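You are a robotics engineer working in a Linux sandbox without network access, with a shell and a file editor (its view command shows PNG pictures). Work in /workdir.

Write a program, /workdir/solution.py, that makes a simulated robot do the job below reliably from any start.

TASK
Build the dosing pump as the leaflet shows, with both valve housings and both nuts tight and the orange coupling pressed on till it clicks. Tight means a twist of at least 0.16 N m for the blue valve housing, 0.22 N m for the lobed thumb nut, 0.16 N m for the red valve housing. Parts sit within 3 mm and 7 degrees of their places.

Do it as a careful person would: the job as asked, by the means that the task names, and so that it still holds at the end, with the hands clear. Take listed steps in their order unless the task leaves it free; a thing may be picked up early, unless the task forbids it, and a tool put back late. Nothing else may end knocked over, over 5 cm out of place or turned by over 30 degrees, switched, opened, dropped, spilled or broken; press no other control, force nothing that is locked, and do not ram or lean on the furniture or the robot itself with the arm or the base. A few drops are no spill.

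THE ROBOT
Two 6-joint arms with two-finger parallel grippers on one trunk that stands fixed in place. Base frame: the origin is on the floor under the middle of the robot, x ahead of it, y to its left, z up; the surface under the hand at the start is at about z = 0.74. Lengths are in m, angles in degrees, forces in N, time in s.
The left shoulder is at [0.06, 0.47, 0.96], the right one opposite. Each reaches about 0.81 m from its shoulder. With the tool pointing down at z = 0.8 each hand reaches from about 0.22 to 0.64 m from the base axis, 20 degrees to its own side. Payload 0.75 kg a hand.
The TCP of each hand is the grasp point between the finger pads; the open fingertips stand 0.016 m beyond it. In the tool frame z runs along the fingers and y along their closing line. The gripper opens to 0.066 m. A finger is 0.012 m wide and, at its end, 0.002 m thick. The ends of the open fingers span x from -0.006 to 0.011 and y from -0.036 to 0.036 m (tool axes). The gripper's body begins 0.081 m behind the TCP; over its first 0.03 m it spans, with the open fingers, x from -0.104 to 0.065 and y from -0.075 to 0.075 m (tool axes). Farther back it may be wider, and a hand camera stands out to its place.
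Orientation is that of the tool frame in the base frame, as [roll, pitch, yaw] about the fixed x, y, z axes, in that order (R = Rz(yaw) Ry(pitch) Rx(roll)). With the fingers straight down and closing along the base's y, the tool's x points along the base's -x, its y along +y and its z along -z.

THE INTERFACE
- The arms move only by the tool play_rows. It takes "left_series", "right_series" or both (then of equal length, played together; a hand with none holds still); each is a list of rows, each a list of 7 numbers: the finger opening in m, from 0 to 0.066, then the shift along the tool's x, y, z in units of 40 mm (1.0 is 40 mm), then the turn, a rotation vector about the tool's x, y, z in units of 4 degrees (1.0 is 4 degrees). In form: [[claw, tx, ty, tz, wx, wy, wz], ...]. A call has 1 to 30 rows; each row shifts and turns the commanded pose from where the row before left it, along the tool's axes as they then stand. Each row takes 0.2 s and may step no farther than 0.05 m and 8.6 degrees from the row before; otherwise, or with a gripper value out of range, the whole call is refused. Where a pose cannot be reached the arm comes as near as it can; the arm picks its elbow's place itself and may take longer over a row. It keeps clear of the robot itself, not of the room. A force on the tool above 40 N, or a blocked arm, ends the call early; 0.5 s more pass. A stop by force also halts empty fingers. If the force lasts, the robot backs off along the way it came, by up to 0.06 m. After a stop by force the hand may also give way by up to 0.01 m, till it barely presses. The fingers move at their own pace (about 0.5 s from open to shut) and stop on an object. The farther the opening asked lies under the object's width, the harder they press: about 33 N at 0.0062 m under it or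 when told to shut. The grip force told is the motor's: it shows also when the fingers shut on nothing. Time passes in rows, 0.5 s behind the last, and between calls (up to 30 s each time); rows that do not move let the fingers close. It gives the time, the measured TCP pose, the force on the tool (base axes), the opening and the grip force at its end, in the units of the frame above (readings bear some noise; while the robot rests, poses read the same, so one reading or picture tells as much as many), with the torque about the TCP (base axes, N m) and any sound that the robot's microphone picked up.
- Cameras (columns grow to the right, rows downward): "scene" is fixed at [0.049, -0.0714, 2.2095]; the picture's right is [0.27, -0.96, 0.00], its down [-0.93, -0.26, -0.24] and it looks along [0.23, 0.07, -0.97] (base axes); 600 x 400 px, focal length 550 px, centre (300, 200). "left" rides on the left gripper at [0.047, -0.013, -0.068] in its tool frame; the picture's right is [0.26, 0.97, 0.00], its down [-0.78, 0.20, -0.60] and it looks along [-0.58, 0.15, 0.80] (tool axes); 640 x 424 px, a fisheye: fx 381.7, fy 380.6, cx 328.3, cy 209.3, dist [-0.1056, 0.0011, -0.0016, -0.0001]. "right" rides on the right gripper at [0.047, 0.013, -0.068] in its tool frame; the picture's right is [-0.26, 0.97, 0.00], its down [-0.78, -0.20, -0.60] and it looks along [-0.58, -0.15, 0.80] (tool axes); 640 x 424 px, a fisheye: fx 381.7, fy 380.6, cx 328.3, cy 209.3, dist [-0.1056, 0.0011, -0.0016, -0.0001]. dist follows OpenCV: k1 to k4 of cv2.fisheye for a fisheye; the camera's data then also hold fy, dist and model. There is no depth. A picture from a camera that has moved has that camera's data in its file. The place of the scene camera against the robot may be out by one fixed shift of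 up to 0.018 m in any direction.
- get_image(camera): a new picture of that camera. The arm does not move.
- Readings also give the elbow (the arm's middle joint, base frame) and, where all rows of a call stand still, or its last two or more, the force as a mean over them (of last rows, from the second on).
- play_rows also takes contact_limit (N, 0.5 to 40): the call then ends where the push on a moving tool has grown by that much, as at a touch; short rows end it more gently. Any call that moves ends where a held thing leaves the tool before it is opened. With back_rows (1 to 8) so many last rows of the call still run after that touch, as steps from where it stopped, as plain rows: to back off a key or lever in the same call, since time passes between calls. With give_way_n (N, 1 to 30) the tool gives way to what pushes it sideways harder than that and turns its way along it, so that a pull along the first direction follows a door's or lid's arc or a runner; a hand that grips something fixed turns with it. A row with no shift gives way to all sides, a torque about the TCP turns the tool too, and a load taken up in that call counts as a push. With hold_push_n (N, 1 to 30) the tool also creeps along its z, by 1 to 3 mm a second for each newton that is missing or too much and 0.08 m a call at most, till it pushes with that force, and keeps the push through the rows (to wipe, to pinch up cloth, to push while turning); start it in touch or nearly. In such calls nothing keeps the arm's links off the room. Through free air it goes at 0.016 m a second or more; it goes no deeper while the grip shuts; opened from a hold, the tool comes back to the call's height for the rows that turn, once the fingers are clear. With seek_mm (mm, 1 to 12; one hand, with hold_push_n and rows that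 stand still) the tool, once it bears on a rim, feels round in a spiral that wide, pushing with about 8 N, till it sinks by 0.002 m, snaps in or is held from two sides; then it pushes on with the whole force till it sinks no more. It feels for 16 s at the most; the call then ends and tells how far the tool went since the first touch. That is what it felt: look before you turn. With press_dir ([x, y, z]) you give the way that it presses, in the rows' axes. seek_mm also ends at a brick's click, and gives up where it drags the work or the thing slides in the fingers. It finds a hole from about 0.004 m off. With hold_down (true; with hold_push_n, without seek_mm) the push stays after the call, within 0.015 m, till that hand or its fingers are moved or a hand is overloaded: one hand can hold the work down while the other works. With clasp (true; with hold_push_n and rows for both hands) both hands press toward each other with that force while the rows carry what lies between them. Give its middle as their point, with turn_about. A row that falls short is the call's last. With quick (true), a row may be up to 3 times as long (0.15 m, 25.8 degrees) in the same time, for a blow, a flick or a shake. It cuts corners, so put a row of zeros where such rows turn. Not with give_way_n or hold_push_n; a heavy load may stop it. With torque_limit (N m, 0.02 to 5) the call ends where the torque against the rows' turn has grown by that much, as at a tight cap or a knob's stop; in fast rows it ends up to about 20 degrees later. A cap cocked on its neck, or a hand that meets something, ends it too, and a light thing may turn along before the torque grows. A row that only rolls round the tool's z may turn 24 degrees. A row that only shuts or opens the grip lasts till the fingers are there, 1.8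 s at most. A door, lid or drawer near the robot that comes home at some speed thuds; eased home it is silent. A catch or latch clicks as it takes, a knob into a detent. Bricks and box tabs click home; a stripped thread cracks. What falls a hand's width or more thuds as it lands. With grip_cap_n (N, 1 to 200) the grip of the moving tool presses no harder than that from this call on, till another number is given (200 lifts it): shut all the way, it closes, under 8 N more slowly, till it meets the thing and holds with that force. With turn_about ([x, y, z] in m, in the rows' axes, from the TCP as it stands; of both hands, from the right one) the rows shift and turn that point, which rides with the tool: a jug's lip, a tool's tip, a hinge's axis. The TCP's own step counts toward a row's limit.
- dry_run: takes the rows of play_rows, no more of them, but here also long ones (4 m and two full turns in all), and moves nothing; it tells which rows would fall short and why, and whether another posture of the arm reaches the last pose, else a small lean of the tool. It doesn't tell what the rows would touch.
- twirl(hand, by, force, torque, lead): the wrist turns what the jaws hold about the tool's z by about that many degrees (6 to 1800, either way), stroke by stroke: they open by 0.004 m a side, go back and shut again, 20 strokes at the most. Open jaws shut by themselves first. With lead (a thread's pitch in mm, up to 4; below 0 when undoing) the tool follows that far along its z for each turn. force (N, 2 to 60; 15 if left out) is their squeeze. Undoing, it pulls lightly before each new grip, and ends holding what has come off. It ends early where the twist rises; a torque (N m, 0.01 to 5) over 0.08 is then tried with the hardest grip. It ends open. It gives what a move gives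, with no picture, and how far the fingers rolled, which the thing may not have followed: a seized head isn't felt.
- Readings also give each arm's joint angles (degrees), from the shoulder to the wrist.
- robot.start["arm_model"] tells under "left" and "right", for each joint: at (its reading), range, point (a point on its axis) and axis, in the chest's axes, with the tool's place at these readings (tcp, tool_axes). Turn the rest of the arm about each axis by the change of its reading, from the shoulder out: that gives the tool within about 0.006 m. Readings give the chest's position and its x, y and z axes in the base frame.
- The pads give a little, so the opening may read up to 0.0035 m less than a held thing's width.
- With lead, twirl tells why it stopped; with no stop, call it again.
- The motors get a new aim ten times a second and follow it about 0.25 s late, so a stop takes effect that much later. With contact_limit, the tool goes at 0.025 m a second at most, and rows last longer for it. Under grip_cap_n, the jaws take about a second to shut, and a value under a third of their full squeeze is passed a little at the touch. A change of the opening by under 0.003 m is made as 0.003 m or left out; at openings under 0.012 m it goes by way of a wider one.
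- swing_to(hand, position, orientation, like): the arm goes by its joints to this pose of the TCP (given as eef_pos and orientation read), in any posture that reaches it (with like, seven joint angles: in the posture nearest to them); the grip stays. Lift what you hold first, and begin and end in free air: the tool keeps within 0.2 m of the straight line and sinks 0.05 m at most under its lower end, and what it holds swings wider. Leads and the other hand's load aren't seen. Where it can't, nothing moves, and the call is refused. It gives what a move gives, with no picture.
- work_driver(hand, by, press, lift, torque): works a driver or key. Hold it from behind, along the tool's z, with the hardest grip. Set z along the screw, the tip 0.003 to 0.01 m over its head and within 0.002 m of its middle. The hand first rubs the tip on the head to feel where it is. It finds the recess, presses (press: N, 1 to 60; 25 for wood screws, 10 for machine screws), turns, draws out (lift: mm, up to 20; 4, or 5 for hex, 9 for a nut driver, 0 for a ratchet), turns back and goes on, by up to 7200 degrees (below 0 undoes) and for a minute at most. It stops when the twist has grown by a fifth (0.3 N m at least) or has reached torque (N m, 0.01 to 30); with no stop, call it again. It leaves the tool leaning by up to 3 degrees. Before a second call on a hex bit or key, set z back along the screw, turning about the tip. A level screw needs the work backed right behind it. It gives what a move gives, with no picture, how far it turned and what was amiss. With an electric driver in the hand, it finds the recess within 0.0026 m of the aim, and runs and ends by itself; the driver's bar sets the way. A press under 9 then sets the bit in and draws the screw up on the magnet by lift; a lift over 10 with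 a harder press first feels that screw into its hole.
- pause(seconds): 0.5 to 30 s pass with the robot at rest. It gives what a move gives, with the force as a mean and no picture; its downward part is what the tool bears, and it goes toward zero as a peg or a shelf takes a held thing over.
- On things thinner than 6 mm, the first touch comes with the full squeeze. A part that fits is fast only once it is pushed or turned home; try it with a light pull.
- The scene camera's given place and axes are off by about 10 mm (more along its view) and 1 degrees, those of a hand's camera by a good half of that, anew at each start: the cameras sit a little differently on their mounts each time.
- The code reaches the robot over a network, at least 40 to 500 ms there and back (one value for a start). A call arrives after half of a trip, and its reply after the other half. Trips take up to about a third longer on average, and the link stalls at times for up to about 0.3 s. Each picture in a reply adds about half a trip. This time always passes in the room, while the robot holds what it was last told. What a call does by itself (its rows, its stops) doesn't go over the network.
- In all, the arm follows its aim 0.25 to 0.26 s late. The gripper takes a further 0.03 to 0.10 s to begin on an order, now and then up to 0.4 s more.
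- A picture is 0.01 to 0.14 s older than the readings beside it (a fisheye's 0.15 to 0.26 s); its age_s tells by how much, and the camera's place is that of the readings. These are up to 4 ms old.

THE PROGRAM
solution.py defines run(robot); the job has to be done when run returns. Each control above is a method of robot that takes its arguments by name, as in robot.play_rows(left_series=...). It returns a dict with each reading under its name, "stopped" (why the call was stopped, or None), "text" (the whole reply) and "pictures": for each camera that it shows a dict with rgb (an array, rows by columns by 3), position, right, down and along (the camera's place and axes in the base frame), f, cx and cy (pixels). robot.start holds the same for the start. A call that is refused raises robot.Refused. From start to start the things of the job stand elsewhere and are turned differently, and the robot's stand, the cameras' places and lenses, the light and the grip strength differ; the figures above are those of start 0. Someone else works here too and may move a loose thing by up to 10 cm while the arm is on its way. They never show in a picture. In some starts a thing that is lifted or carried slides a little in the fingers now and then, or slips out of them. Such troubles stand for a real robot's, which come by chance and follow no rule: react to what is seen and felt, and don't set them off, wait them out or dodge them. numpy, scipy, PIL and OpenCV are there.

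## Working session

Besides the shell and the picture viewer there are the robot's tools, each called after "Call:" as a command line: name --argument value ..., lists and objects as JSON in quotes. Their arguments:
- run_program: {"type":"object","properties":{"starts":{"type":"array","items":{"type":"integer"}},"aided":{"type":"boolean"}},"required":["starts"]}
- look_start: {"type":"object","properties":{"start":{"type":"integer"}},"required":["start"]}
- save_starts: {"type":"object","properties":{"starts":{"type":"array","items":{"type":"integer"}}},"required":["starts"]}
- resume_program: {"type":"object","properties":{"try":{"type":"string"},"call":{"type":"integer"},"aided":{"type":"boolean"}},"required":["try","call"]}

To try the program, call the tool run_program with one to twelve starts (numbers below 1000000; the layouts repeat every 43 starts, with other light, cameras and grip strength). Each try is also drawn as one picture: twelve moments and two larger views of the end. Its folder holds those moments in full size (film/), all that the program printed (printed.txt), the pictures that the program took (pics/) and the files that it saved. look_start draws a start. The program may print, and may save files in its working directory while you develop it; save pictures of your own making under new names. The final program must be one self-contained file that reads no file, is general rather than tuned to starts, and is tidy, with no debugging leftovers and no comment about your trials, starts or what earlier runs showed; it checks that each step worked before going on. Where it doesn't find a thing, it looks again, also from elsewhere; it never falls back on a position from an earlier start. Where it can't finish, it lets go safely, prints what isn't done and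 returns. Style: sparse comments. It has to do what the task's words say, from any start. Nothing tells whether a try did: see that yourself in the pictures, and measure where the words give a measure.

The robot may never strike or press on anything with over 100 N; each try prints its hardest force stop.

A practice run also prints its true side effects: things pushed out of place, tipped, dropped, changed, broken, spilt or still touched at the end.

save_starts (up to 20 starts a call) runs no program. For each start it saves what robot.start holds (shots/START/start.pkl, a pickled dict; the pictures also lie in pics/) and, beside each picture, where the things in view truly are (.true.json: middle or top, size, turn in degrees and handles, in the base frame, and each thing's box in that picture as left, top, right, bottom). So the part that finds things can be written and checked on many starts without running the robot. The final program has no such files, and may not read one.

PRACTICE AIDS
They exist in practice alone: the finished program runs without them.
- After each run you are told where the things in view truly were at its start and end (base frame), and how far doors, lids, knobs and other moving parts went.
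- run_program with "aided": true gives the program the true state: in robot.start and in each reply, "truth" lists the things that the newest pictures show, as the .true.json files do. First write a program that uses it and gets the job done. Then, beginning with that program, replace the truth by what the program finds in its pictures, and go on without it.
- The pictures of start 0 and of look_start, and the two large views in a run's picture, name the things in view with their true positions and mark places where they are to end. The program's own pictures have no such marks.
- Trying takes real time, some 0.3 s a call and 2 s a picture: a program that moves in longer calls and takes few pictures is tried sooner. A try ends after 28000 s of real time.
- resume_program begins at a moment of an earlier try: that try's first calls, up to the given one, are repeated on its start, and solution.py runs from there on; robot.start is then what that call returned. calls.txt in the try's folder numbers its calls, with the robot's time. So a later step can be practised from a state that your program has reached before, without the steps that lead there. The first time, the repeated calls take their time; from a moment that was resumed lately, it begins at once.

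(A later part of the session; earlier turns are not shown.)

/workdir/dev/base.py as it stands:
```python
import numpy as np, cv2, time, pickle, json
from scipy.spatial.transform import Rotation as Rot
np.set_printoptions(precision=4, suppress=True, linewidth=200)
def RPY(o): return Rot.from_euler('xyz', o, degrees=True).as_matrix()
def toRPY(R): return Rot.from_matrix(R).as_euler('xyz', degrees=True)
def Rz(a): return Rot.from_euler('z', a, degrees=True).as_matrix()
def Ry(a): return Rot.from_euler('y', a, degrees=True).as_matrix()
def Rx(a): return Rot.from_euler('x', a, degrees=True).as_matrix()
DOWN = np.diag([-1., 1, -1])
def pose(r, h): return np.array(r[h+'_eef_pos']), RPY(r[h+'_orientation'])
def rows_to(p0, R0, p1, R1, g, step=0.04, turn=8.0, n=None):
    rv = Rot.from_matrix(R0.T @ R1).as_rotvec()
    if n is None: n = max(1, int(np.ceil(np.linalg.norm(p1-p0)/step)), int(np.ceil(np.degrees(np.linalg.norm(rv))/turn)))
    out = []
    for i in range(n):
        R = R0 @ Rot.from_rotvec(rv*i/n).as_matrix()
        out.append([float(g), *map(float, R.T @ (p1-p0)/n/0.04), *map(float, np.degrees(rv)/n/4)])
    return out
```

Call:
run_program --starts '[0]'

```text
start 0: the program ran to its end; ended at 29 s after 27 calls; force stops 0; side effects: none; picture: runs/003_start0/film.png
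truly, at the start (base frame, m): valve seat middle [0.314, -0.034, 0.75], turned -112.0 degrees; ball cage middle [0.251, -0.158, 0.751], turned 132.0 degrees; brass spacer middle [0.586, -0.173, 0.745], turned 118.0 degrees; valve seat middle [0.463, 0.46, 0.75], turned 104.0 degrees; valve ball middle [0.328, -0.109, 0.748], turned 100.0 degrees; ball cage middle [0.594, 0.192, 0.751], turned -46.0 degrees; brass spacer middle [0.267, -0.231, 0.745], turned -31.0 degrees; barrel seal middle [0.598, 0.082, 0.744], turned -136.0 degrees; pump barrel middle [0.355, 0.393, 0.777], turned -92.0 degrees; pump piston middle [0.57, -0.07, 0.805], turned 78.0 degrees; rod gland middle [0.466, -0.273, 0.757], turned 128.0 degrees; pump yoke middle [0.287, -0.443, 0.745], turned 44.0 degrees; stroke sleeve middle [0.399, -0.301, 0.751], turned 3.0 degrees; blue valve housing middle [0.427, 0.316, 0.765], turned 36.0 degrees; lobed thumb nut middle [0.438, -0.411, 0.752], turned 111.0 degrees; red valve housing middle [0.463, 0.238, 0.761], turned 49.0 degrees
truly, at the end (base frame, m): valve seat middle [0.314, -0.034, 0.75], turned -112.0 degrees; ball cage middle [0.251, -0.158, 0.751], turned 132.0 degrees; brass spacer middle [0.586, -0.173, 0.745], turned 118.0 degrees; valve seat middle [0.463, 0.46, 0.75], turned 104.0 degrees; valve ball middle [0.328, -0.109, 0.748], turned 100.0 degrees; ball cage middle [0.594, 0.192, 0.751], turned -46.0 degrees; brass spacer middle [0.267, -0.231, 0.745], turned -31.0 degrees; barrel seal middle [0.598, 0.082, 0.744], turned -136.0 degrees; pump barrel middle [0.355, 0.393, 0.777], turned -92.0 degrees; pump piston middle [0.57, -0.07, 0.805], turned 78.0 degrees; rod gland middle [0.466, -0.273, 0.757], turned 128.0 degrees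; pump yoke middle [0.287, -0.443, 0.745], turned 44.0 degrees; stroke sleeve middle [0.399, -0.301, 0.751], turned 3.0 degrees; blue valve housing middle [0.427, 0.316, 0.765], turned 36.0 degrees; lobed thumb nut middle [0.438, -0.411, 0.752], turned 111.0 degrees; red valve housing middle [0.463, 0.238, 0.761], turned 49.0 degrees
go left [0.3, 0.3, 1.05] err [-0.0003 -0.0035 -0.0024] [ 0.201   0.5996 -0.201 ] None 1.7 [35.7, -11.5, 0.0, 105.0, 0.3, 87.1, 35.5]
go right [0.56, -0.06, 0.98] err [-0.0055 -0.0012  0.0041] [-0.0197  0.7188 -0.2863] None 3.7 [44.6, 40.9, 0.0, 48.8, -18.6, 61.0, 34.7]
go right [0.63, -0.12, 0.96] err [-0.001   0.      0.0086] [ 0.7415 -0.1156 -0.0197] None 5.6 [35.3, 42.2, 0.0, 52.0, -16.8, 48.5, 27.4]
go right [0.63, -0.04, 0.96] err [ 0.     -0.0192 -0.0012] [ 0.0688  0.6392 -0.0084] None 7.5 [40.1, 62.0, 0.0, 15.5, -16.9, 66.8, 26.9]
go right [0.62, -0.12, 0.9] err [-0.0026 -0.0148 -0.0232] [-0.7252  2.0829  0.1744] None 9.6 [34.7, 44.0, 0.0, 65.4, -20.5, 36.3, 32.3]
go right [0.62, -0.04, 0.9] err [-0.0007 -0.0191  0.0027] [0.2446 0.2726 0.2566] None 11.2 [40.8, 54.1, 0.0, 41.9, -21.2, 49.0, 34.6]
go right [0.62, -0.04, 0.98] err [ 0.     -0.0179  0.0002] [ 0.2454  0.272  -0.0434] None 12.9 [40.9, 56.9, 0.0, 21.7, -17.7, 65.6, 28.1]
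go right [0.5, -0.2, 1.0] err [ 0.0013 -0.0122 -0.011 ] [-0.65    1.0672  0.1036] None 15.5 [33.9, 13.6, 0.0, 90.6, -12.1, 49.1, 24.4]
go right [0.3, -0.3, 1.05] err [ 0.0036 -0.0133 -0.0031] [ 0.201  -0.199   0.6003] None 18.0 [32.7, -13.2, 0.0, 106.9, 0.1, 86.1, 32.0]
go left [0.5, 0.2, 1.0] err [-0.0063  0.0027 -0.0001] [-0.216   0.8845  0.153 ] None 20.0 [35.4, 12.7, 0.0, 89.8, -12.4, 50.5, 26.2]
go left [0.63, 0.12, 0.96] err [-0.0015  0.0013  0.0002] [-0.3211  0.9098  0.4538] None 22.1 [35.2, 42.9, 0.0, 51.8, -16.6, 49.1, 27.6]
go left [0.63, 0.04, 0.96] err [ 0.0008  0.0186 -0.0003] [-0.3945  0.3103  0.2151] None 24.2 [40.2, 62.6, 0.0, 14.4, -17.0, 67.0, 27.0]
go left [0.62, 0.12, 0.9] err [-0.0036  0.0157 -0.0225] [ 0.7496  2.18   -0.0745] None 26.2 [34.7, 43.6, 0.0, 66.0, -20.5, 36.2, 32.4]
go left [0.62, 0.04, 0.9] err [ 0.0002  0.0209 -0.0012] [-0.1937  0.4657 -0.156 ] None 27.9 [40.6, 54.3, 0.0, 42.3, -21.1, 48.6, 34.6]
{'stopped': None, 'text': 'left hand would fall short: row 1 (row 1: joint 2 at its end (1 is at the shoulder); short by 0.157 m and 0.0 degrees; no clear posture reaches the last pose from here)', 'left hand would fall short': 'row 1 (row 1: joint 2 at its end (1 is at the shoulder); short by 0.157 m and 0.0 degrees; no clear posture reaches the last pose from here)', 'pictures': {}}
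```

```bash
cd /workdir; cat > dev/mont.py <<'EOF'
import sys,glob
from PIL import Image, ImageDraw
def mont(files,out,cols=3,scale=1.0,rot=False):
    ims=[Image.open(f).convert('RGB') for f in files]
    if rot: ims=[i.rotate(180) for i in ims]
    ims=[i.resize((int(i.width*scale),int(i.height*scale)),Image.LANCZOS) for i in ims]
    w=max(i.width for i in ims);h=max(i.height for i in ims)
    W=Image.new('RGB',(w*cols,h*((len(ims)+cols-1)//cols)))
    for k,(m,f) in enumerate(zip(ims,files)):
        ImageDraw.Draw(m).text((3,3),f.split('/')[-1],fill=(255,255,0))
        W.paste(m,(k%cols*w,k//cols*h))
    W.save(out)
if __name__=='__main__':
    mont(sys.argv[4:],'/tmp/a.png',int(sys.argv[1]),float(sys.argv[2]),sys.argv[3]=='r')
EOF
python3 dev/mont.py 3 1 r $(ls runs/003_start0/pics/*.png | grep -v 000_)
```

```text
(no output)
```

View /tmp/a.png

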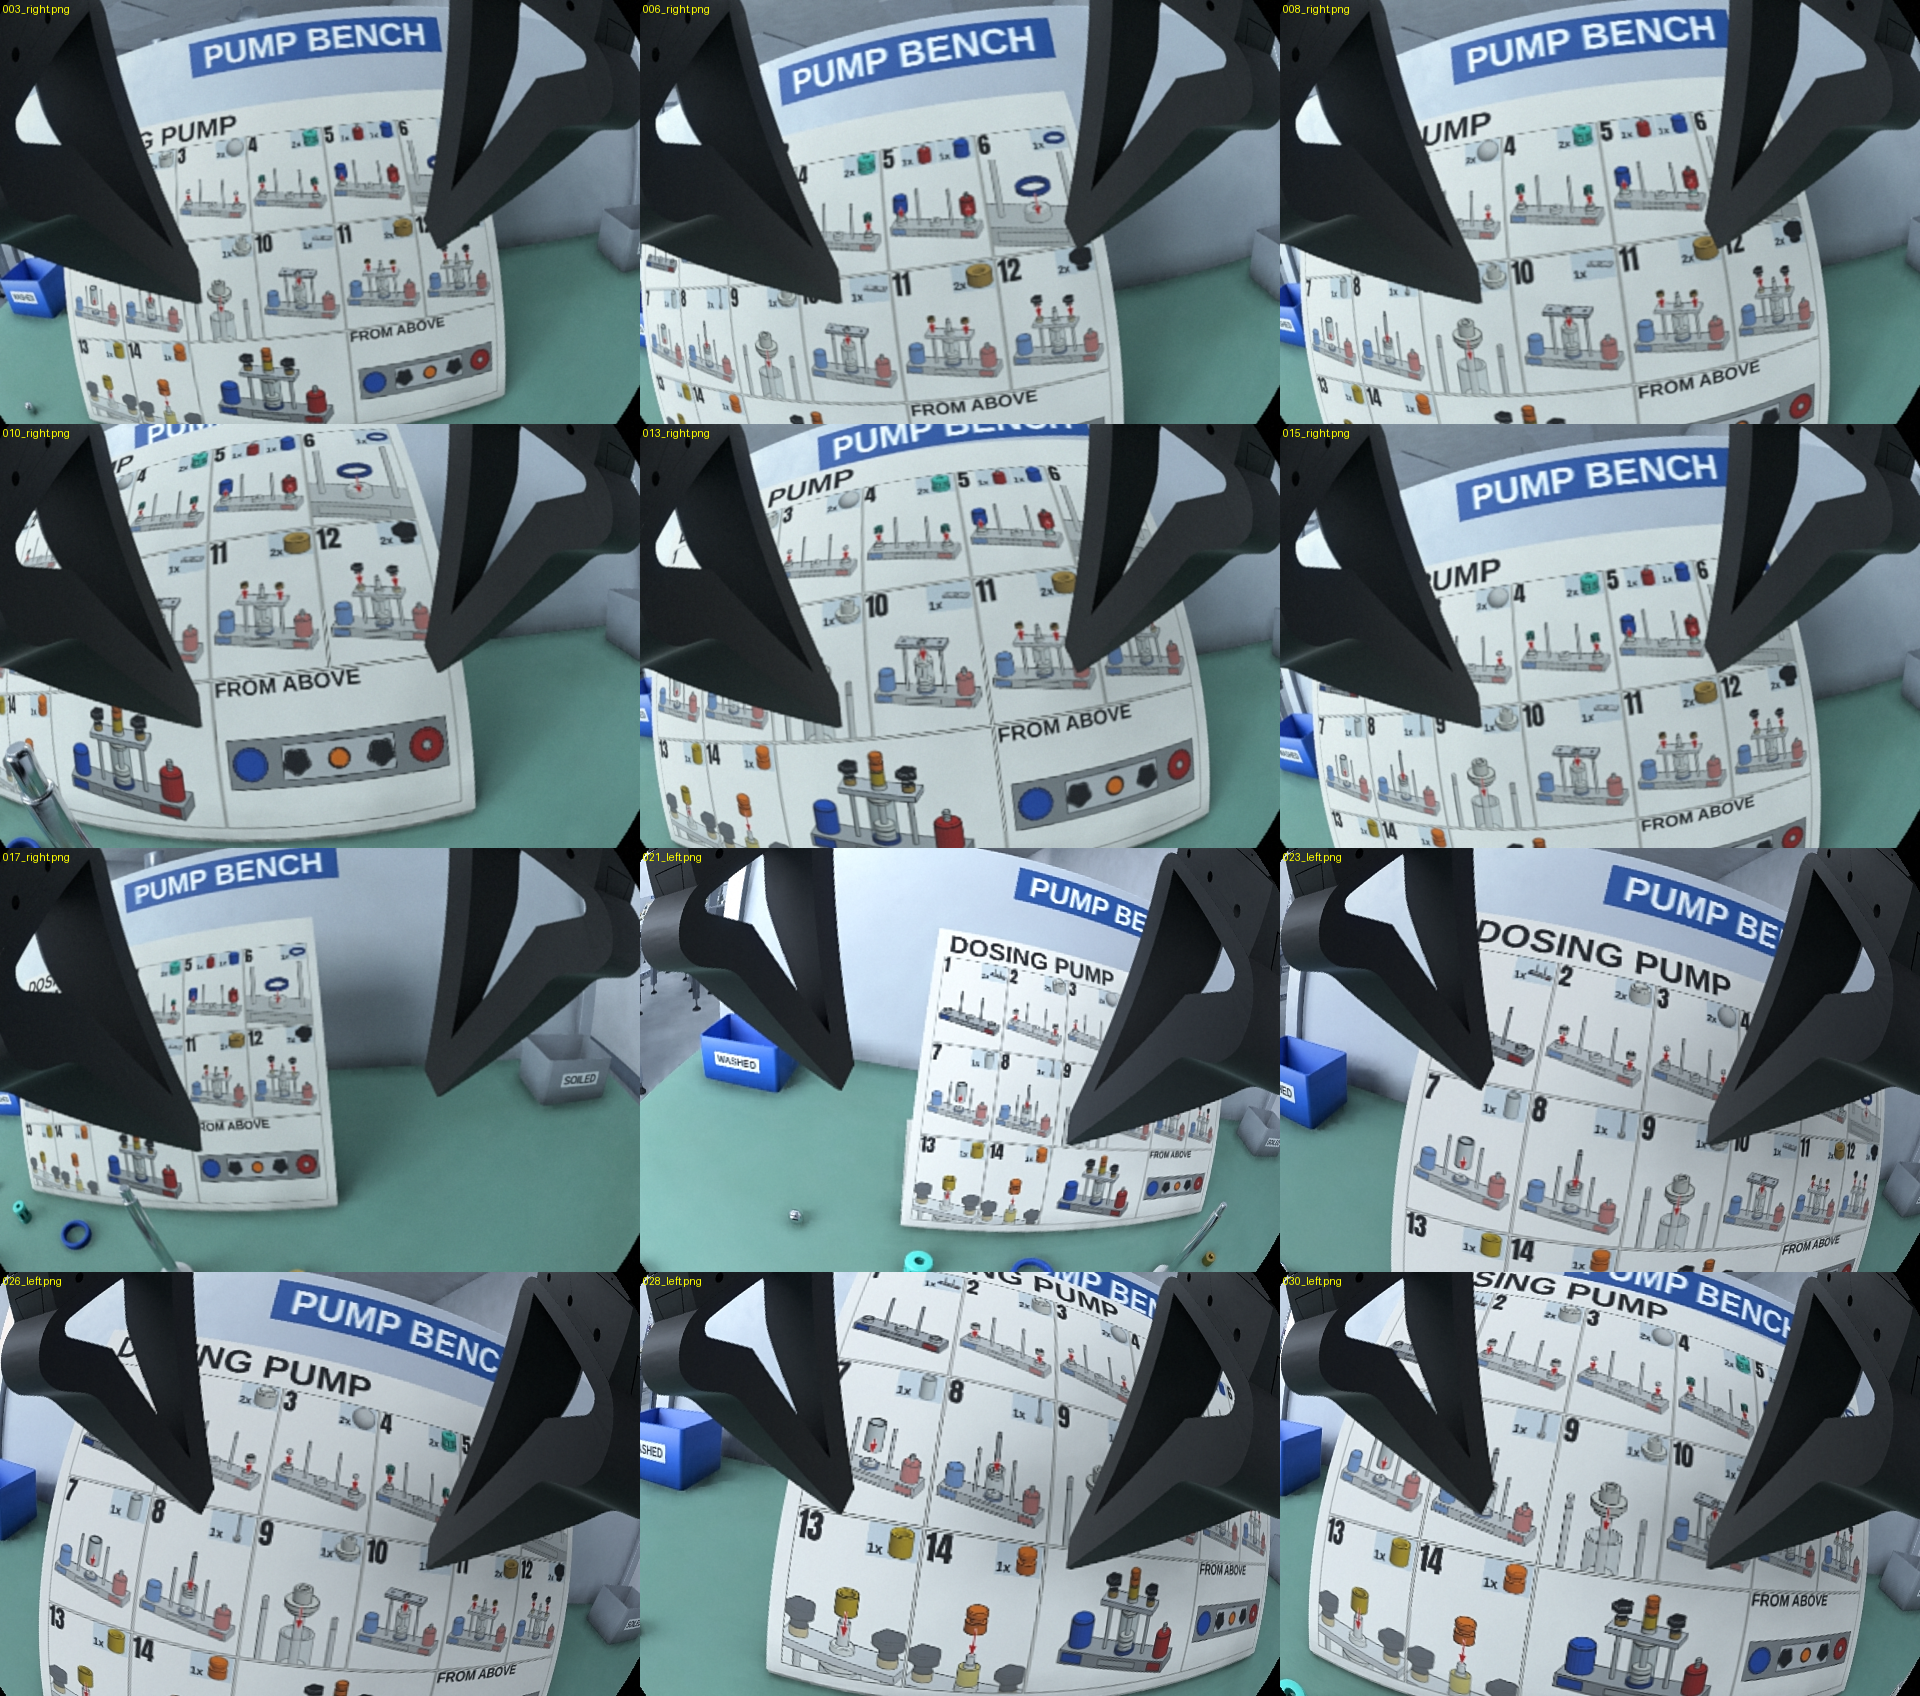

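```bash
cd /workdir; python3 -c "
import json,glob,pickle,numpy as np
names={}
for s in range(20):
    seen={}
    for c in ['scene','left','right']:
        d=json.load(open(f'shots/{s}/pics/000_{c}.true.json'))
        for t in d['things']: seen[(t['name'],tuple(t['centre']))]=t
    for (n,c),t in seen.items(): names.setdefault(n,[]).append(c+(t['yaw'],))
    d=pickle.load(open(f'shots/{s}/start.pkl','rb'))
    if s<8: print(s,d['left_eef_pos'],d['right_eef_pos'],d['left_orientation'],d['chest position'],d['arm_model']['left']['point'][1],d['pictures']['scene']['position'],d['pictures']['scene']['f'],d['pictures']['left']['f'],d['pictures']['left']['cx'],d['pictures']['left']['dist'])
for n,v in names.items():
    v=np.array(v); dl=np.hypot(v[:,0]-.06,v[:,1]-.47); dr=np.hypot(v[:,0]-.06,v[:,1]+.47)
    print(n,len(v),'x',v[:,0].min(),v[:,0].max(),'y',v[:,1].min(),v[:,1].max(),'nearest shoulder',np.minimum(dl,dr).min().round(3),np.minimum(dl,dr).max().round(3))
print(np.array(names['red valve housing']))
"
```

```text
0 [0.2645, 0.1202, 1.0806] [0.3315, -0.1239, 1.015] [179.4, -0.3, 180.0] [0.0001, -0.0, 0.96] [0.06, 0.47, 0.0] [ 0.049  -0.0714  2.2095] 549.5 381.7 328.3 [-1.056e-01  1.100e-03 -1.600e-03 -1.000e-04]
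1 [0.381, 0.2343, 1.0397] [0.3456, -0.0752, 0.9831] [179.7, -0.4, 179.9] [0.0, -0.0001, 0.96] [0.06, 0.47, 0.0] [0.271  0.0115 1.8344] 478.9 381.7 328.3 [-1.056e-01  1.100e-03 -1.600e-03 -1.000e-04]
2 [0.3817, 0.1707, 0.9869] [0.2827, -0.0658, 1.0613] [179.5, -0.5, 179.9] [0.0002, -0.0, 0.9601] [0.06, 0.47, 0.0] [ 0.2321 -1.1888  1.6114] 549.5 381.7 328.3 [-1.056e-01  1.100e-03 -1.600e-03 -1.000e-04]
3 [0.3114, 0.1699, 1.047] [0.2823, -0.0658, 1.042] [179.5, -0.4, -180.0] [0.0, -0.0, 0.9599] [0.06, 0.47, 0.0] [0.0798 0.1458 1.8269] 549.5 381.7 328.3 [-1.056e-01  1.100e-03 -1.600e-03 -1.000e-04]
4 [0.387, 0.3283, 1.0831] [0.2887, -0.0205, 1.0475] [179.8, -0.5, 179.9] [0.0001, -0.0, 0.96] [0.06, 0.47, 0.0] [0.2375 0.0677 1.8576] 505.7 381.7 328.3 [-1.056e-01  1.100e-03 -1.600e-03 -1.000e-04]
5 [0.352, 0.2262, 1.072] [0.3337, -0.1196, 1.0149] [179.6, -0.5, 179.9] [-0.0002, 0.0001, 0.96] [0.06, 0.47, 0.0] [0.1963 0.7174 1.4283] 471.2 381.7 328.3 [-1.056e-01  1.100e-03 -1.600e-03 -1.000e-04]
6 [0.3146, 0.1639, 1.0424] [0.345, -0.0802, 1.0301] [179.5, -0.4, 180.0] [-0.0001, -0.0001, 0.9599] [0.06, 0.47, 0.0] [ 0.1436 -0.3371  2.1088] 522.2 381.7 328.3 [-1.056e-01  1.100e-03 -1.600e-03 -1.000e-04]
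7 [0.2996, 0.1899, 1.0824] [0.3405, -0.0961, 0.9983] [179.6, -0.3, 179.9] [0.0, 0.0, 0.9601] [0.06, 0.47, 0.0] [0.0919 0.7823 1.3955] 462.2 381.7 328.3 [-1.056e-01  1.100e-03 -1.600e-03 -1.000e-04]
valve seat 40 x 0.247 0.652 y -0.214 0.554 nearest shoulder 0.258 0.694
ball cage 40 x 0.234 0.709 y -0.198 0.445 nearest shoulder 0.263 0.724
brass spacer 40 x 0.244 0.738 y -0.604 0.127 nearest shoulder 0.197 0.716
valve ball 38 x 0.278 0.605 y -0.2 0.489 nearest shoulder 0.306 0.709
barrel seal 20 x 0.329 0.635 y -0.168 0.542 nearest shoulder 0.314 0.674
pump barrel 20 x 0.247 0.629 y 0.048 0.477 nearest shoulder 0.241 0.688
pump piston 20 x 0.257 0.57 y -0.626 0.158 nearest shoulder 0.22 0.648
rod gland 20 x 0.281 0.645 y -0.502 0.057 nearest shoulder 0.304 0.711
pump yoke 20 x 0.258 0.526 y -0.471 -0.141 nearest shoulder 0.198 0.527
stroke sleeve 20 x 0.207 0.639 y -0.477 0.139 nearest shoulder 0.254 0.712
blue valve housing 20 x 0.219 0.646 y 0.049 0.418 nearest shoulder 0.189 0.661
lobed thumb nut 20 x 0.246 0.721 y -0.476 0.045 nearest shoulder 0.277 0.661
red valve housing 2 x 0.463 0.515 y 0.238 0.583 nearest shoulder 0.465 0.469
[[   0.463    0.238    0.761   49.   ]
 [   0.515    0.583    0.761 -126.   ]]
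```

```bash
cd /workdir; cat >> dev/base.py <<'EOF'
class Dev:
    def __init__(s, robot):
        s.robot=robot; s.r=robot.start
        s.cmd={h: pose(s.r,h) for h in ('left','right')}
        s.g={h:0.066 for h in s.cmd}
        s.log=[]; s.n=0
    def play(s,h,rows,**kw):
        for i in range(0,len(rows),30):
            s.r = s.robot.play_rows(**{h+'_series': rows[i:i+30]},**kw)
        return s.r
    def go(s,h,p,R,g=None,n=None,**kw):
        if g is not None: s.g[h]=g
        p=np.array(p,float)
        r=s.play(h,rows_to(*s.cmd[h], p, R, s.g[h],n=n),**kw)
        s.cmd[h]=(p,R)
        pp,RR=pose(r,h)
        print('go',h,p,'err',(pp-p)*1000,np.degrees(Rot.from_matrix(RR@R.T).as_rotvec()).round(1),r['stopped'], r['t'], r[h+'_joint angles'], r[h+'_wrist_force'])
        return r
    def pic(s,h,tag=''):
        im=s.robot.get_image(camera=h)
        s.log.append(dict(tag=tag,h=h,pic=im['pictures'][h],r={k:v for k,v in s.r.items() if k!='pictures'},truth=im.get('truth')))
        return im['pictures'][h]
    def save(s): pickle.dump(s.log,open('log.pkl','wb'))
EOF
cat dev/base.py > solution.py; cat >> solution.py <<'EOF'
def run(robot):
    d=Dev(robot)
    d.go('left',[0.3,0.3,1.05],DOWN)
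    h='right'
    p=np.array([0.35,-0.15,0.92])
    d.go(h,p,DOWN)
    for k in range(3): d.go(h,p,DOWN)
    for ax in range(3):
        for sg in (1,-1):
            for k in range(6):
                p=p+np.eye(3)[ax]*0.002*sg; d.go(h,p,DOWN)
    print(d.r['text'])
    for x,y,z,t,yaw in [(0.35,-0.15,0.92,0,0),(0.36,-0.12,0.83,0,0),(0.36,-0.03,0.83,10,0),(0.34,-0.1,0.79,30,0),(0.34,-0.1,0.92,30,0),(0.42,-0.2,0.92,-20,0),(0.42,-0.27,0.80,0,0),(0.4,-0.41,0.8,0,0),(0.29,-0.44,0.83,-10,0),(0.22,-0.2,0.80,0,0),(0.27,-0.15,0.80,0,0)]:
        d.go(h,[x,y,z],Rz(yaw)@Ry(-t)@DOWN); d.pic(h)
    d.go(h,[0.3,-0.3,1.0],DOWN)
    h='left'
    for x,y,z,t,yaw in [(0.35,0.1,0.92,0,0),(0.36,0.08,0.82,0,0),(0.36,0.2,0.83,0,0),(0.43,0.24,0.83,0,0),(0.43,0.24,0.90,0,0),(0.31,0.39,0.87,0,0),(0.44,0.46,0.85,0,0),(0.44,0.46,0.78,0,0),(0.5,0.3,0.87,0,0),(0.56,0.19,0.78,15,0),(0.56,0.09,0.78,25,0)]:
        d.go(h,[x,y,z],Rz(yaw)@Ry(-t)@DOWN); d.pic(h)
    d.save()
EOF
```

```text
(no output)
```

Call:
run_program --starts '[0]' --aided true

```text
start 0: the program ran to its end; ended at 91 s after 86 calls; force stops 0; side effects: none; picture: runs/004_start0/film.png
truly, at the start (base frame, m): valve seat middle [0.314, -0.034, 0.75], turned -112.0 degrees; ball cage middle [0.251, -0.158, 0.751], turned 132.0 degrees; brass spacer middle [0.586, -0.173, 0.745], turned 118.0 degrees; valve seat middle [0.463, 0.46, 0.75], turned 104.0 degrees; valve ball middle [0.328, -0.109, 0.748], turned 100.0 degrees; ball cage middle [0.594, 0.192, 0.751], turned -46.0 degrees; brass spacer middle [0.267, -0.231, 0.745], turned -31.0 degrees; barrel seal middle [0.598, 0.082, 0.744], turned -136.0 degrees; pump barrel middle [0.355, 0.393, 0.777], turned -92.0 degrees; pump piston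 middle [0.57, -0.07, 0.805], turned 78.0 degrees; rod gland middle [0.466, -0.273, 0.757], turned 128.0 degrees; pump yoke middle [0.287, -0.443, 0.745], turned 44.0 degrees; stroke sleeve middle [0.399, -0.301, 0.751], turned 3.0 degrees; blue valve housing middle [0.427, 0.316, 0.765], turned 36.0 degrees; lobed thumb nut middle [0.438, -0.411, 0.752], turned 111.0 degrees; red valve housing middle [0.463, 0.238, 0.761], turned 49.0 degrees
truly, at the end (base frame, m): valve seat middle [0.314, -0.034, 0.75], turned -112.0 degrees; valve ball middle [0.625, 0.316, 0.748], turned -26.0 degrees; ball cage middle [0.251, -0.158, 0.751], turned 132.0 degrees; brass spacer middle [0.586, -0.173, 0.745], turned 118.0 degrees; valve seat middle [0.463, 0.46, 0.75], turned 104.0 degrees; valve ball middle [0.328, -0.109, 0.748], turned 100.0 degrees; ball cage middle [0.594, 0.192, 0.751], turned -46.0 degrees; brass spacer middle [0.267, -0.231, 0.745], turned -31.0 degrees; barrel seal middle [0.598, 0.082, 0.744], turned -136.0 degrees; pump piston middle [0.57, -0.07, 0.805], turned 78.0 degrees; rod gland middle [0.466, -0.273, 0.757], turned 128.0 degrees; pump yoke middle [0.287, -0.443, 0.745], turned 44.0 degrees; stroke sleeve middle [0.399, -0.301, 0.751], turned 3.0 degrees; blue valve housing middle [0.427, 0.316, 0.765], turned 36.0 degrees; lobed thumb nut middle [0.438, -0.411, 0.752], turned 111.0 degrees; red valve housing middle [0.463, 0.238, 0.761], turned 49.0 degrees
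9 -14.3] [-1.6  0.8 -0.1] None 52.2 [63.7, 18.3, 0.0, 100.8, -33.8, 53.6, 82.0] [0.6, -1.0, -4.0]
go right [ 0.42 -0.2   0.92] err [-2.5  0.3  2.4] [ 0.2 -0.7  0.2] None 55.0 [32.5, 32.4, 0.0, 71.3, 10.4, 92.8, 31.2] [-7.0, -4.7, -0.8]
go right [ 0.42 -0.27  0.8 ] err [-4.2  1.9 -8.4] [-0.1  1.8  0.1] None 57.1 [29.2, 28.4, 0.0, 104.4, 1.0, 48.8, 28.3] [5.3, 3.0, -3.2]
go right [ 0.4  -0.41  0.8 ] err [-3.1  4.4 -9.3] [0.5 1.5 0.1] None 59.2 [10.4, 19.8, 0.0, 120.9, 1.2, 40.8, 9.3] [4.8, 0.7, -2.0]
go right [ 0.29 -0.44  0.83] err [ 1.4  3.4 -3.6] [ 0.8  0.3 -0. ] None 61.0 [6.5, 3.9, 0.0, 137.0, 2.6, 49.4, 4.6] [5.0, 0.9, -2.8]
go right [ 0.22 -0.2   0.8 ] err [ 0.4 -1.6  3.3] [ 0.5 -0.4  0. ] None 63.9 [59.2, 12.9, 0.0, 128.9, -0.1, 37.5, 59.2] [-2.8, -3.8, 0.1]
go right [ 0.27 -0.15  0.8 ] err [-2.9 -1.3  3.3] [ 0.4 -0.6  0.2] None 65.6 [57.0, 21.8, 0.0, 113.4, -0.3, 44.1, 57.0] [-3.2, -3.6, 1.2]
go right [ 0.3 -0.3  1. ] err [-3.2  1.3 -9.1] [-0.5  0.8  0.2] None 68.3 [35.8, -10.2, 0.0, 114.8, 0.1, 76.5, 35.5] [0.0, -0.4, -3.4]
go left [0.35 0.1  0.92] err [-3.3  2.9  3.4] [-0.   0.4  0.1] None 70.5 [51.9, 24.6, 0.0, 81.8, 0.3, 73.9, 51.8] [-4.3, 3.9, -1.2]
go left [0.36 0.08 0.82] err [-0.7  1.   4.9] [-0.1  0.2  0.1] None 72.3 [52.3, 36.5, 0.0, 81.5, 0.3, 62.1, 52.2] [-2.7, 1.9, 1.3]
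go left [0.36 0.2  0.83] err [-2.  -1.3 -7.9] [ 0.7  1.1 -0.1] None 74.4 [42.2, 23.6, 0.0, 105.5, 0.4, 52.3, 41.8] [4.7, -4.1, -1.4]
go left [0.43 0.24 0.83] err [-4.  -1.3  2.4] [-0.4  0.2 -0.1] None 76.3 [32.1, 26.2, 0.0, 98.4, 0.6, 55.3, 31.7] [-3.6, 1.9, 0.4]
go left [0.43 0.24 0.9 ] err [ -3.9   0.2 -14.4] [ 0.5  1.8 -0.1] None 78.0 [31.9, 22.1, 0.0, 93.6, 0.6, 66.1, 31.5] [-1.1, -0.8, -1.7]
go left [0.31 0.39 0.87] err [-1.5 -5.  -0.8] [-0.3  1.  -0.2] None 80.3 [18.4, -4.2, 0.0, 134.7, 0.8, 50.4, 17.7] [4.3, -1.8, -1.6]
go left [0.44 0.46 0.85] err [-4.9 -5.2  0.6] [-0.8  0.2 -0.1] None 82.4 [1.9, 15.6, 0.0, 111.9, 1.1, 52.7, 1.1] [-4.0, 0.7, -0.8]
go left [0.44 0.46 0.78] err [ 1.9 -4.7  3.6] [-0.8 -0.1  0.2] None 84.1 [1.8, 25.1, 0.0, 113.0, 1.2, 41.8, 1.0] [1.8, 0.4, 1.8]
go left [0.5  0.3  0.87] err [-4.7 -2.7  0.8] [-0.7  0.3  0. ] None 86.4 [21.3, 28.5, 0.0, 86.1, 0.9, 65.5, 20.9] [-5.3, 2.6, 1.2]
go left [0.56 0.19 0.78] err [-2.7 -0.6  0.3] [-0.2  1.2  0.1] None 88.5 [31.9, 48.6, 0.0, 69.2, -9.2, 50.7, 37.0] [-4.7, 3.4, 1.8]
go left [0.56 0.09 0.78] err [-1.8 -1.9  0.3] [-0.4  0.8  0. ] None 90.4 [42.4, 57.4, 0.0, 53.9, -20.2, 52.0, 52.7] [-6.5, 5.4, 1.0]
```

```bash
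cd /workdir; head -41 runs/004_start0/printed.txt | cut -c9-200; python3 dev/mont.py 3 1 r $(ls runs/004_start0/pics/*right.png | grep -v 000_)
```

```text
[0.3  0.3  1.05] err [-0.7 -3.4 -2.5] [ 0.1  0.6 -0.2] None 1.7 [35.8, -11.6, 0.0, 105.1, 0.3, 87.1, 35.5] [4.0, -2.5, 1.5]
 [ 0.35 -0.15  0.92] err [1.3 2.4 9.3] [ 0.8 -0.5  0.3] None 3.1 [47.8, 17.7, 0.0, 91.4, 0.2, 70.0, 47.4] [-0.1, 1.3, 3.5]
 [ 0.35 -0.15  0.92] err [1.7 1.8 8.1] [ 0.8 -0.5  0.3] None 4.2 [47.7, 17.8, 0.0, 91.6, 0.2, 69.7, 47.3] [0.8, 1.2, 2.5]
 [ 0.35 -0.15  0.92] err [1.6 1.7 7.8] [ 0.7 -0.4  0.2] None 5.2 [47.7, 17.8, 0.0, 91.7, 0.2, 69.7, 47.3] [-0.1, 0.7, 3.0]
 [ 0.35 -0.15  0.92] err [1.6 1.5 7.4] [ 0.7 -0.4  0.2] None 6.2 [47.7, 17.8, 0.0, 91.7, 0.2, 69.7, 47.3] [0.4, 0.3, 2.2]
 [ 0.352 -0.15   0.92 ] err [0.  0.7 5.9] [ 0.6 -0.3  0.3] None 7.2 [47.6, 18.0, 0.0, 91.7, 0.2, 69.7, 47.2] [-2.7, -1.6, 0.4]
 [ 0.354 -0.15   0.92 ] err [-1.  -0.2  4.9] [ 0.5 -0.2  0.2] None 8.2 [47.4, 18.1, 0.0, 91.7, 0.2, 69.7, 47.1] [-3.7, -3.0, 0.3]
 [ 0.356 -0.15   0.92 ] err [-1.6 -1.3  3.9] [ 0.4 -0.1  0.2] None 9.2 [47.2, 18.3, 0.0, 91.7, 0.2, 69.7, 46.8] [-4.9, -4.5, -0.2]
 [ 0.358 -0.15   0.92 ] err [-1.7 -1.   3.7] [ 0.4 -0.1  0.2] None 10.3 [47.0, 18.6, 0.0, 91.3, 0.2, 69.8, 46.6] [-5.8, -3.2, -1.2]
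 [ 0.36 -0.15  0.92] err [-2.1 -0.8  3.5] [ 0.4 -0.1  0.2] None 11.3 [46.9, 18.8, 0.0, 91.0, 0.2, 69.8, 46.5] [-4.8, -4.4, -1.1]
 [ 0.362 -0.15   0.92 ] err [-1.5 -1.   3.4] [ 0.4 -0.1  0.3] None 12.3 [46.6, 19.1, 0.0, 90.6, 0.3, 69.9, 46.2] [-4.7, -4.9, -0.9]
 [ 0.36 -0.15  0.92] err [ 0.7 -1.   3.5] [ 0.4 -0.1  0.3] None 13.3 [46.6, 19.1, 0.0, 90.5, 0.3, 70.0, 46.2] [-2.6, -3.2, -1.0]
 [ 0.358 -0.15   0.92 ] err [ 2.  -0.6  3.4] [ 0.4 -0.1  0.3] None 14.3 [46.7, 19.1, 0.0, 90.5, 0.3, 70.0, 46.3] [0.4, -0.3, 1.3]
 [ 0.356 -0.15   0.92 ] err [ 3.3 -0.3  3. ] [ 0.4 -0.1  0.2] None 15.4 [46.8, 19.1, 0.0, 90.6, 0.3, 70.0, 46.4] [2.8, 2.1, 0.8]
 [ 0.354 -0.15   0.92 ] err [2.6 0.1 0.9] [0.1 0.2 0.2] None 16.4 [47.1, 19.1, 0.0, 91.0, 0.3, 69.9, 46.7] [3.0, 1.4, 1.3]
 [ 0.352 -0.15   0.92 ] err [ 2.1 -0.7 -1.4] [-0.1  0.4  0.2] None 17.4 [47.2, 19.1, 0.0, 91.5, 0.3, 69.8, 46.9] [4.0, 2.4, 1.4]
 [ 0.35 -0.15  0.92] err [ 2.5 -0.6 -3. ] [-0.2  0.5  0.2] None 18.4 [47.4, 19.1, 0.0, 91.8, 0.3, 69.6, 47.0] [4.1, 3.5, 1.1]
 [ 0.35  -0.148  0.92 ] err [ 1.4 -1.9 -3.1] [-0.2  0.5  0.2] None 19.4 [47.6, 19.1, 0.0, 91.8, 0.3, 69.6, 47.2] [1.7, 1.8, 0.0]
 [ 0.35  -0.146  0.92 ] err [ 0.1 -2.8 -2.8] [-0.2  0.5  0.3] None 20.4 [47.8, 19.1, 0.0, 91.8, 0.3, 69.6, 47.4] [-1.7, -1.3, -1.3]
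 [ 0.35  -0.144  0.92 ] err [ 0.  -3.4 -1.5] [-0.1  0.4  0.3] None 21.5 [48.0, 19.1, 0.0, 91.5, 0.3, 69.7, 47.5] [-2.4, -3.4, -0.6]
 [ 0.35  -0.142  0.92 ] err [ 0.2 -3.3  0.2] [0.1 0.2 0.3] None 22.5 [48.1, 19.1, 0.0, 91.2, 0.3, 69.8, 47.7] [-3.5, -4.7, -1.5]
 [ 0.35 -0.14  0.92] err [-0.2 -2.1  2.7] [0.3 0.  0.2] None 23.5 [48.4, 19.1, 0.0, 90.7, 0.3, 70.0, 48.0] [-4.0, -4.4, -1.3]
 [ 0.35  -0.138  0.92 ] err [-0.1 -2.8  3.3] [ 0.4 -0.1  0.2] None 24.6 [48.5, 19.2, 0.0, 90.4, 0.3, 70.0, 48.2] [-4.6, -5.4, -0.3]
 [ 0.35 -0.14  0.92] err [ 0.  -0.5  3.4] [ 0.4 -0.1  0.2] None 25.6 [48.6, 19.2, 0.0, 90.4, 0.3, 70.1, 48.2] [-1.5, -2.9, 0.1]
 [ 0.35  -0.142  0.92 ] err [0.  1.5 3.4] [ 0.4 -0.1  0.2] None 26.6 [48.5, 19.2, 0.0, 90.4, 0.3, 70.1, 48.2] [-0.3, -0.6, 0.6]
 [ 0.35  -0.144  0.92 ] err [0.2 1.2 1.7] [0.2 0.1 0.2] None 27.6 [48.3, 19.2, 0.0, 90.7, 0.3, 70.1, 47.9] [1.9, 2.6, 2.5]
 [ 0.35  -0.146  0.92 ] err [ 0.   1.3 -0.2] [-0.   0.3  0.3] None 28.6 [48.2, 19.2, 0.0, 91.1, 0.3, 69.9, 47.8] [2.0, 4.1, 2.5]
 [ 0.35  -0.148  0.92 ] err [-0.7  1.  -2.4] [-0.2  0.5  0.3] None 29.6 [48.0, 19.2, 0.0, 91.6, 0.3, 69.7, 47.6] [3.7, 3.3, 0.5]
 [ 0.35 -0.15  0.92] err [-0.2  0.8 -3.7] [-0.3  0.6  0.2] None 30.6 [47.8, 19.2, 0.0, 91.9, 0.3, 69.6, 47.4] [3.7, 5.6, 1.0]
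 [ 0.35  -0.15   0.922] err [-0.2  0.6 -5.8] [-0.3  0.6  0.2] None 31.7 [47.8, 19.2, 0.0, 91.9, 0.3, 69.6, 47.4] [2.4, 1.5, -1.7]
 [ 0.35  -0.15   0.924] err [-0.4  0.1 -8.1] [-0.5  0.7  0.2] None 32.8 [47.8, 19.2, 0.0, 92.0, 0.3, 69.8, 47.4] [1.4, 2.4, -1.9]
 [ 0.35  -0.15   0.926] err [-1.1 -0.5 -9.6] [-0.7  0.9  0.2] None 34.1 [47.8, 19.1, 0.0, 91.9, 0.3, 70.1, 47.4] [1.8, 1.5, -2.6]
 [ 0.35  -0.15   0.928] err [ -2.1  -1.3 -11.2] [-0.9  1.1  0.2] None 35.1 [47.8, 19.1, 0.0, 91.9, 0.3, 70.5, 47.4] [0.2, -0.6, -3.0]
 [ 0.35 -0.15  0.93] err [ -2.4  -1.6 -12.7] [-1.   1.2  0.2] None 36.1 [47.8, 19.1, 0.0, 91.8, 0.3, 70.7, 47.4] [-0.2, 0.0, -3.6]
 [ 0.35  -0.15   0.932] err [ -2.5  -1.9 -13.3] [-1.1  1.3  0.2] None 37.1 [47.8, 19.0, 0.0, 91.6, 0.3, 71.2, 47.4] [-1.0, -0.5, -3.9]
 [ 0.35 -0.15  0.93] err [ -2.3  -1.7 -10.8] [-1.1  1.3  0.2] None 38.1 [47.7, 19.0, 0.0, 91.5, 0.3, 71.2, 47.4] [1.1, 0.9, -1.6]
 [ 0.35  -0.15   0.928] err [-1.5 -0.9 -8.4] [-0.8  1.1  0.2] None 39.2 [47.7, 19.0, 0.0, 91.5, 0.3, 70.9, 47.4] [1.3, 2.2, -1.1]
 [ 0.35  -0.15   0.926] err [-0.6 -0.3 -6.1] [-0.6  0.9  0.2] None 40.2 [47.7, 19.0, 0.0, 91.5, 0.3, 70.6, 47.4] [2.5, 3.1, -0.9]
 [ 0.35  -0.15   0.924] err [ 0.   0.5 -4.1] [-0.4  0.7  0.2] None 41.2 [47.7, 18.9, 0.0, 91.5, 0.3, 70.3, 47.4] [2.4, 3.9, 0.9]
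 [ 0.35  -0.15   0.922] err [ 0.4  0.7 -3. ] [-0.2  0.6  0.2] None 42.2 [47.7, 18.9, 0.0, 91.7, 0.3, 69.9, 47.3] [3.3, 3.9, 1.1]
 [ 0.35 -0.15  0.92] err [ 0.7  1.  -1.3] [-0.1  0.4  0.2] None 43.2 [47.7, 18.9, 0.0, 91.8, 0.3, 69.7, 47.3] [2.9, 4.3, 1.5]
```

View /tmp/a.png

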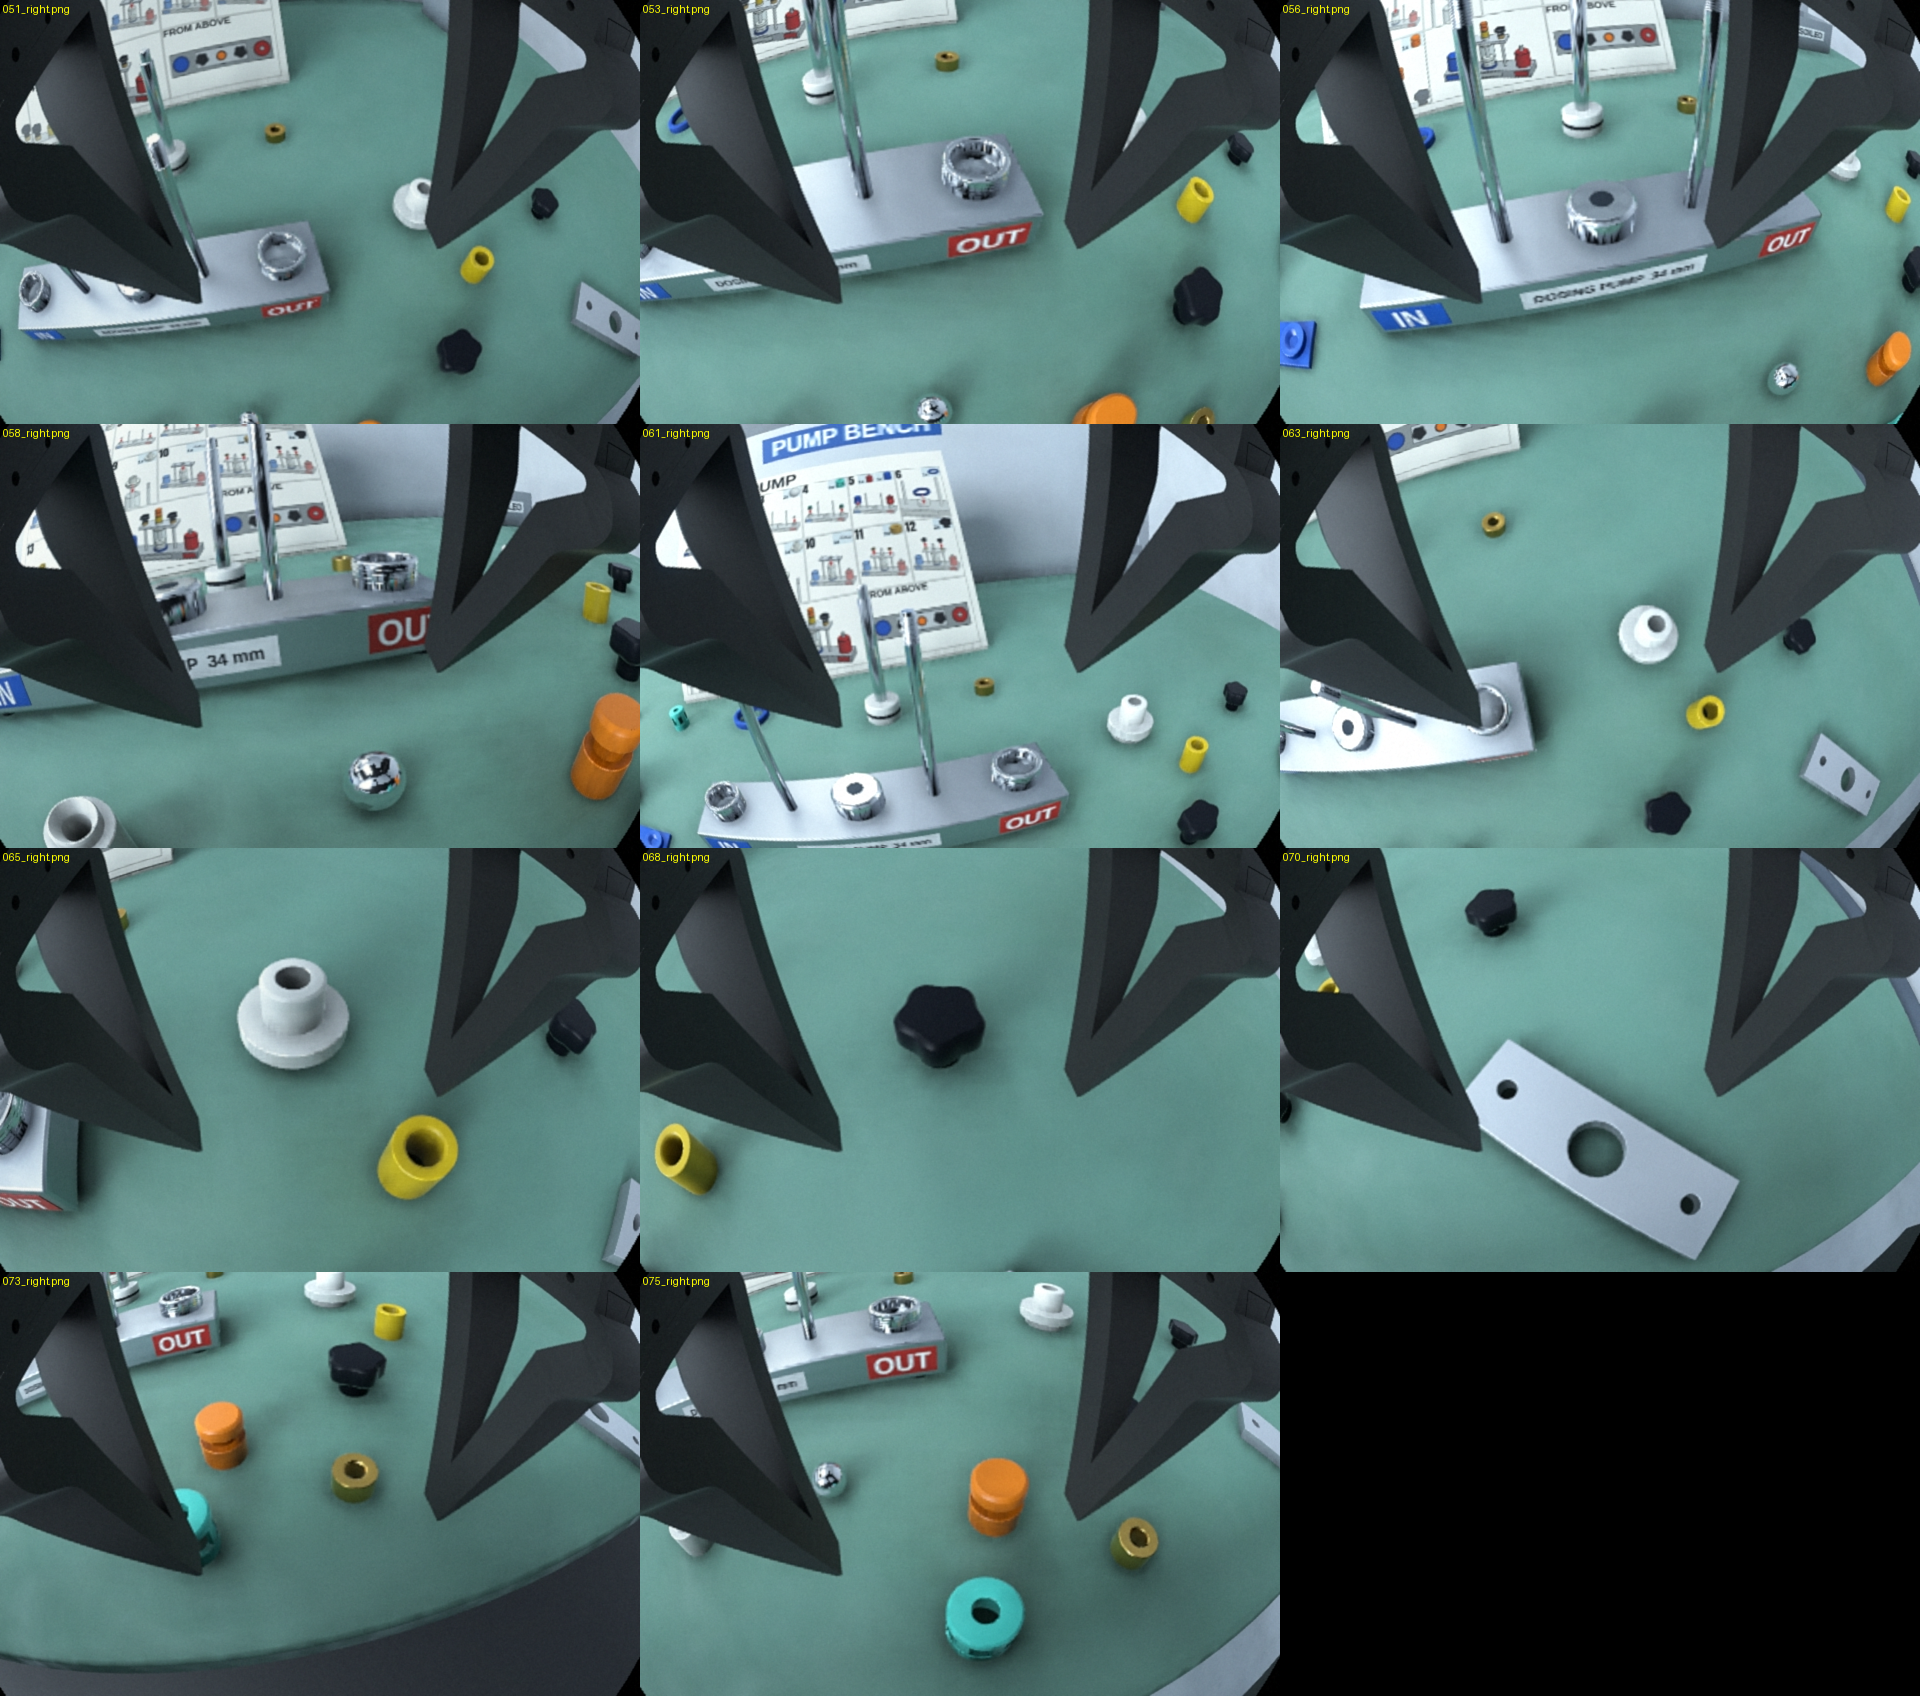

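```bash
cd /workdir; python3 dev/mont.py 3 1 r $(ls runs/004_start0/pics/*left.png | grep -v 000_); ls runs/004_start0
```

```text
calls.txt
film
film.png
log.pkl
pics
printed.txt
solution.py
```

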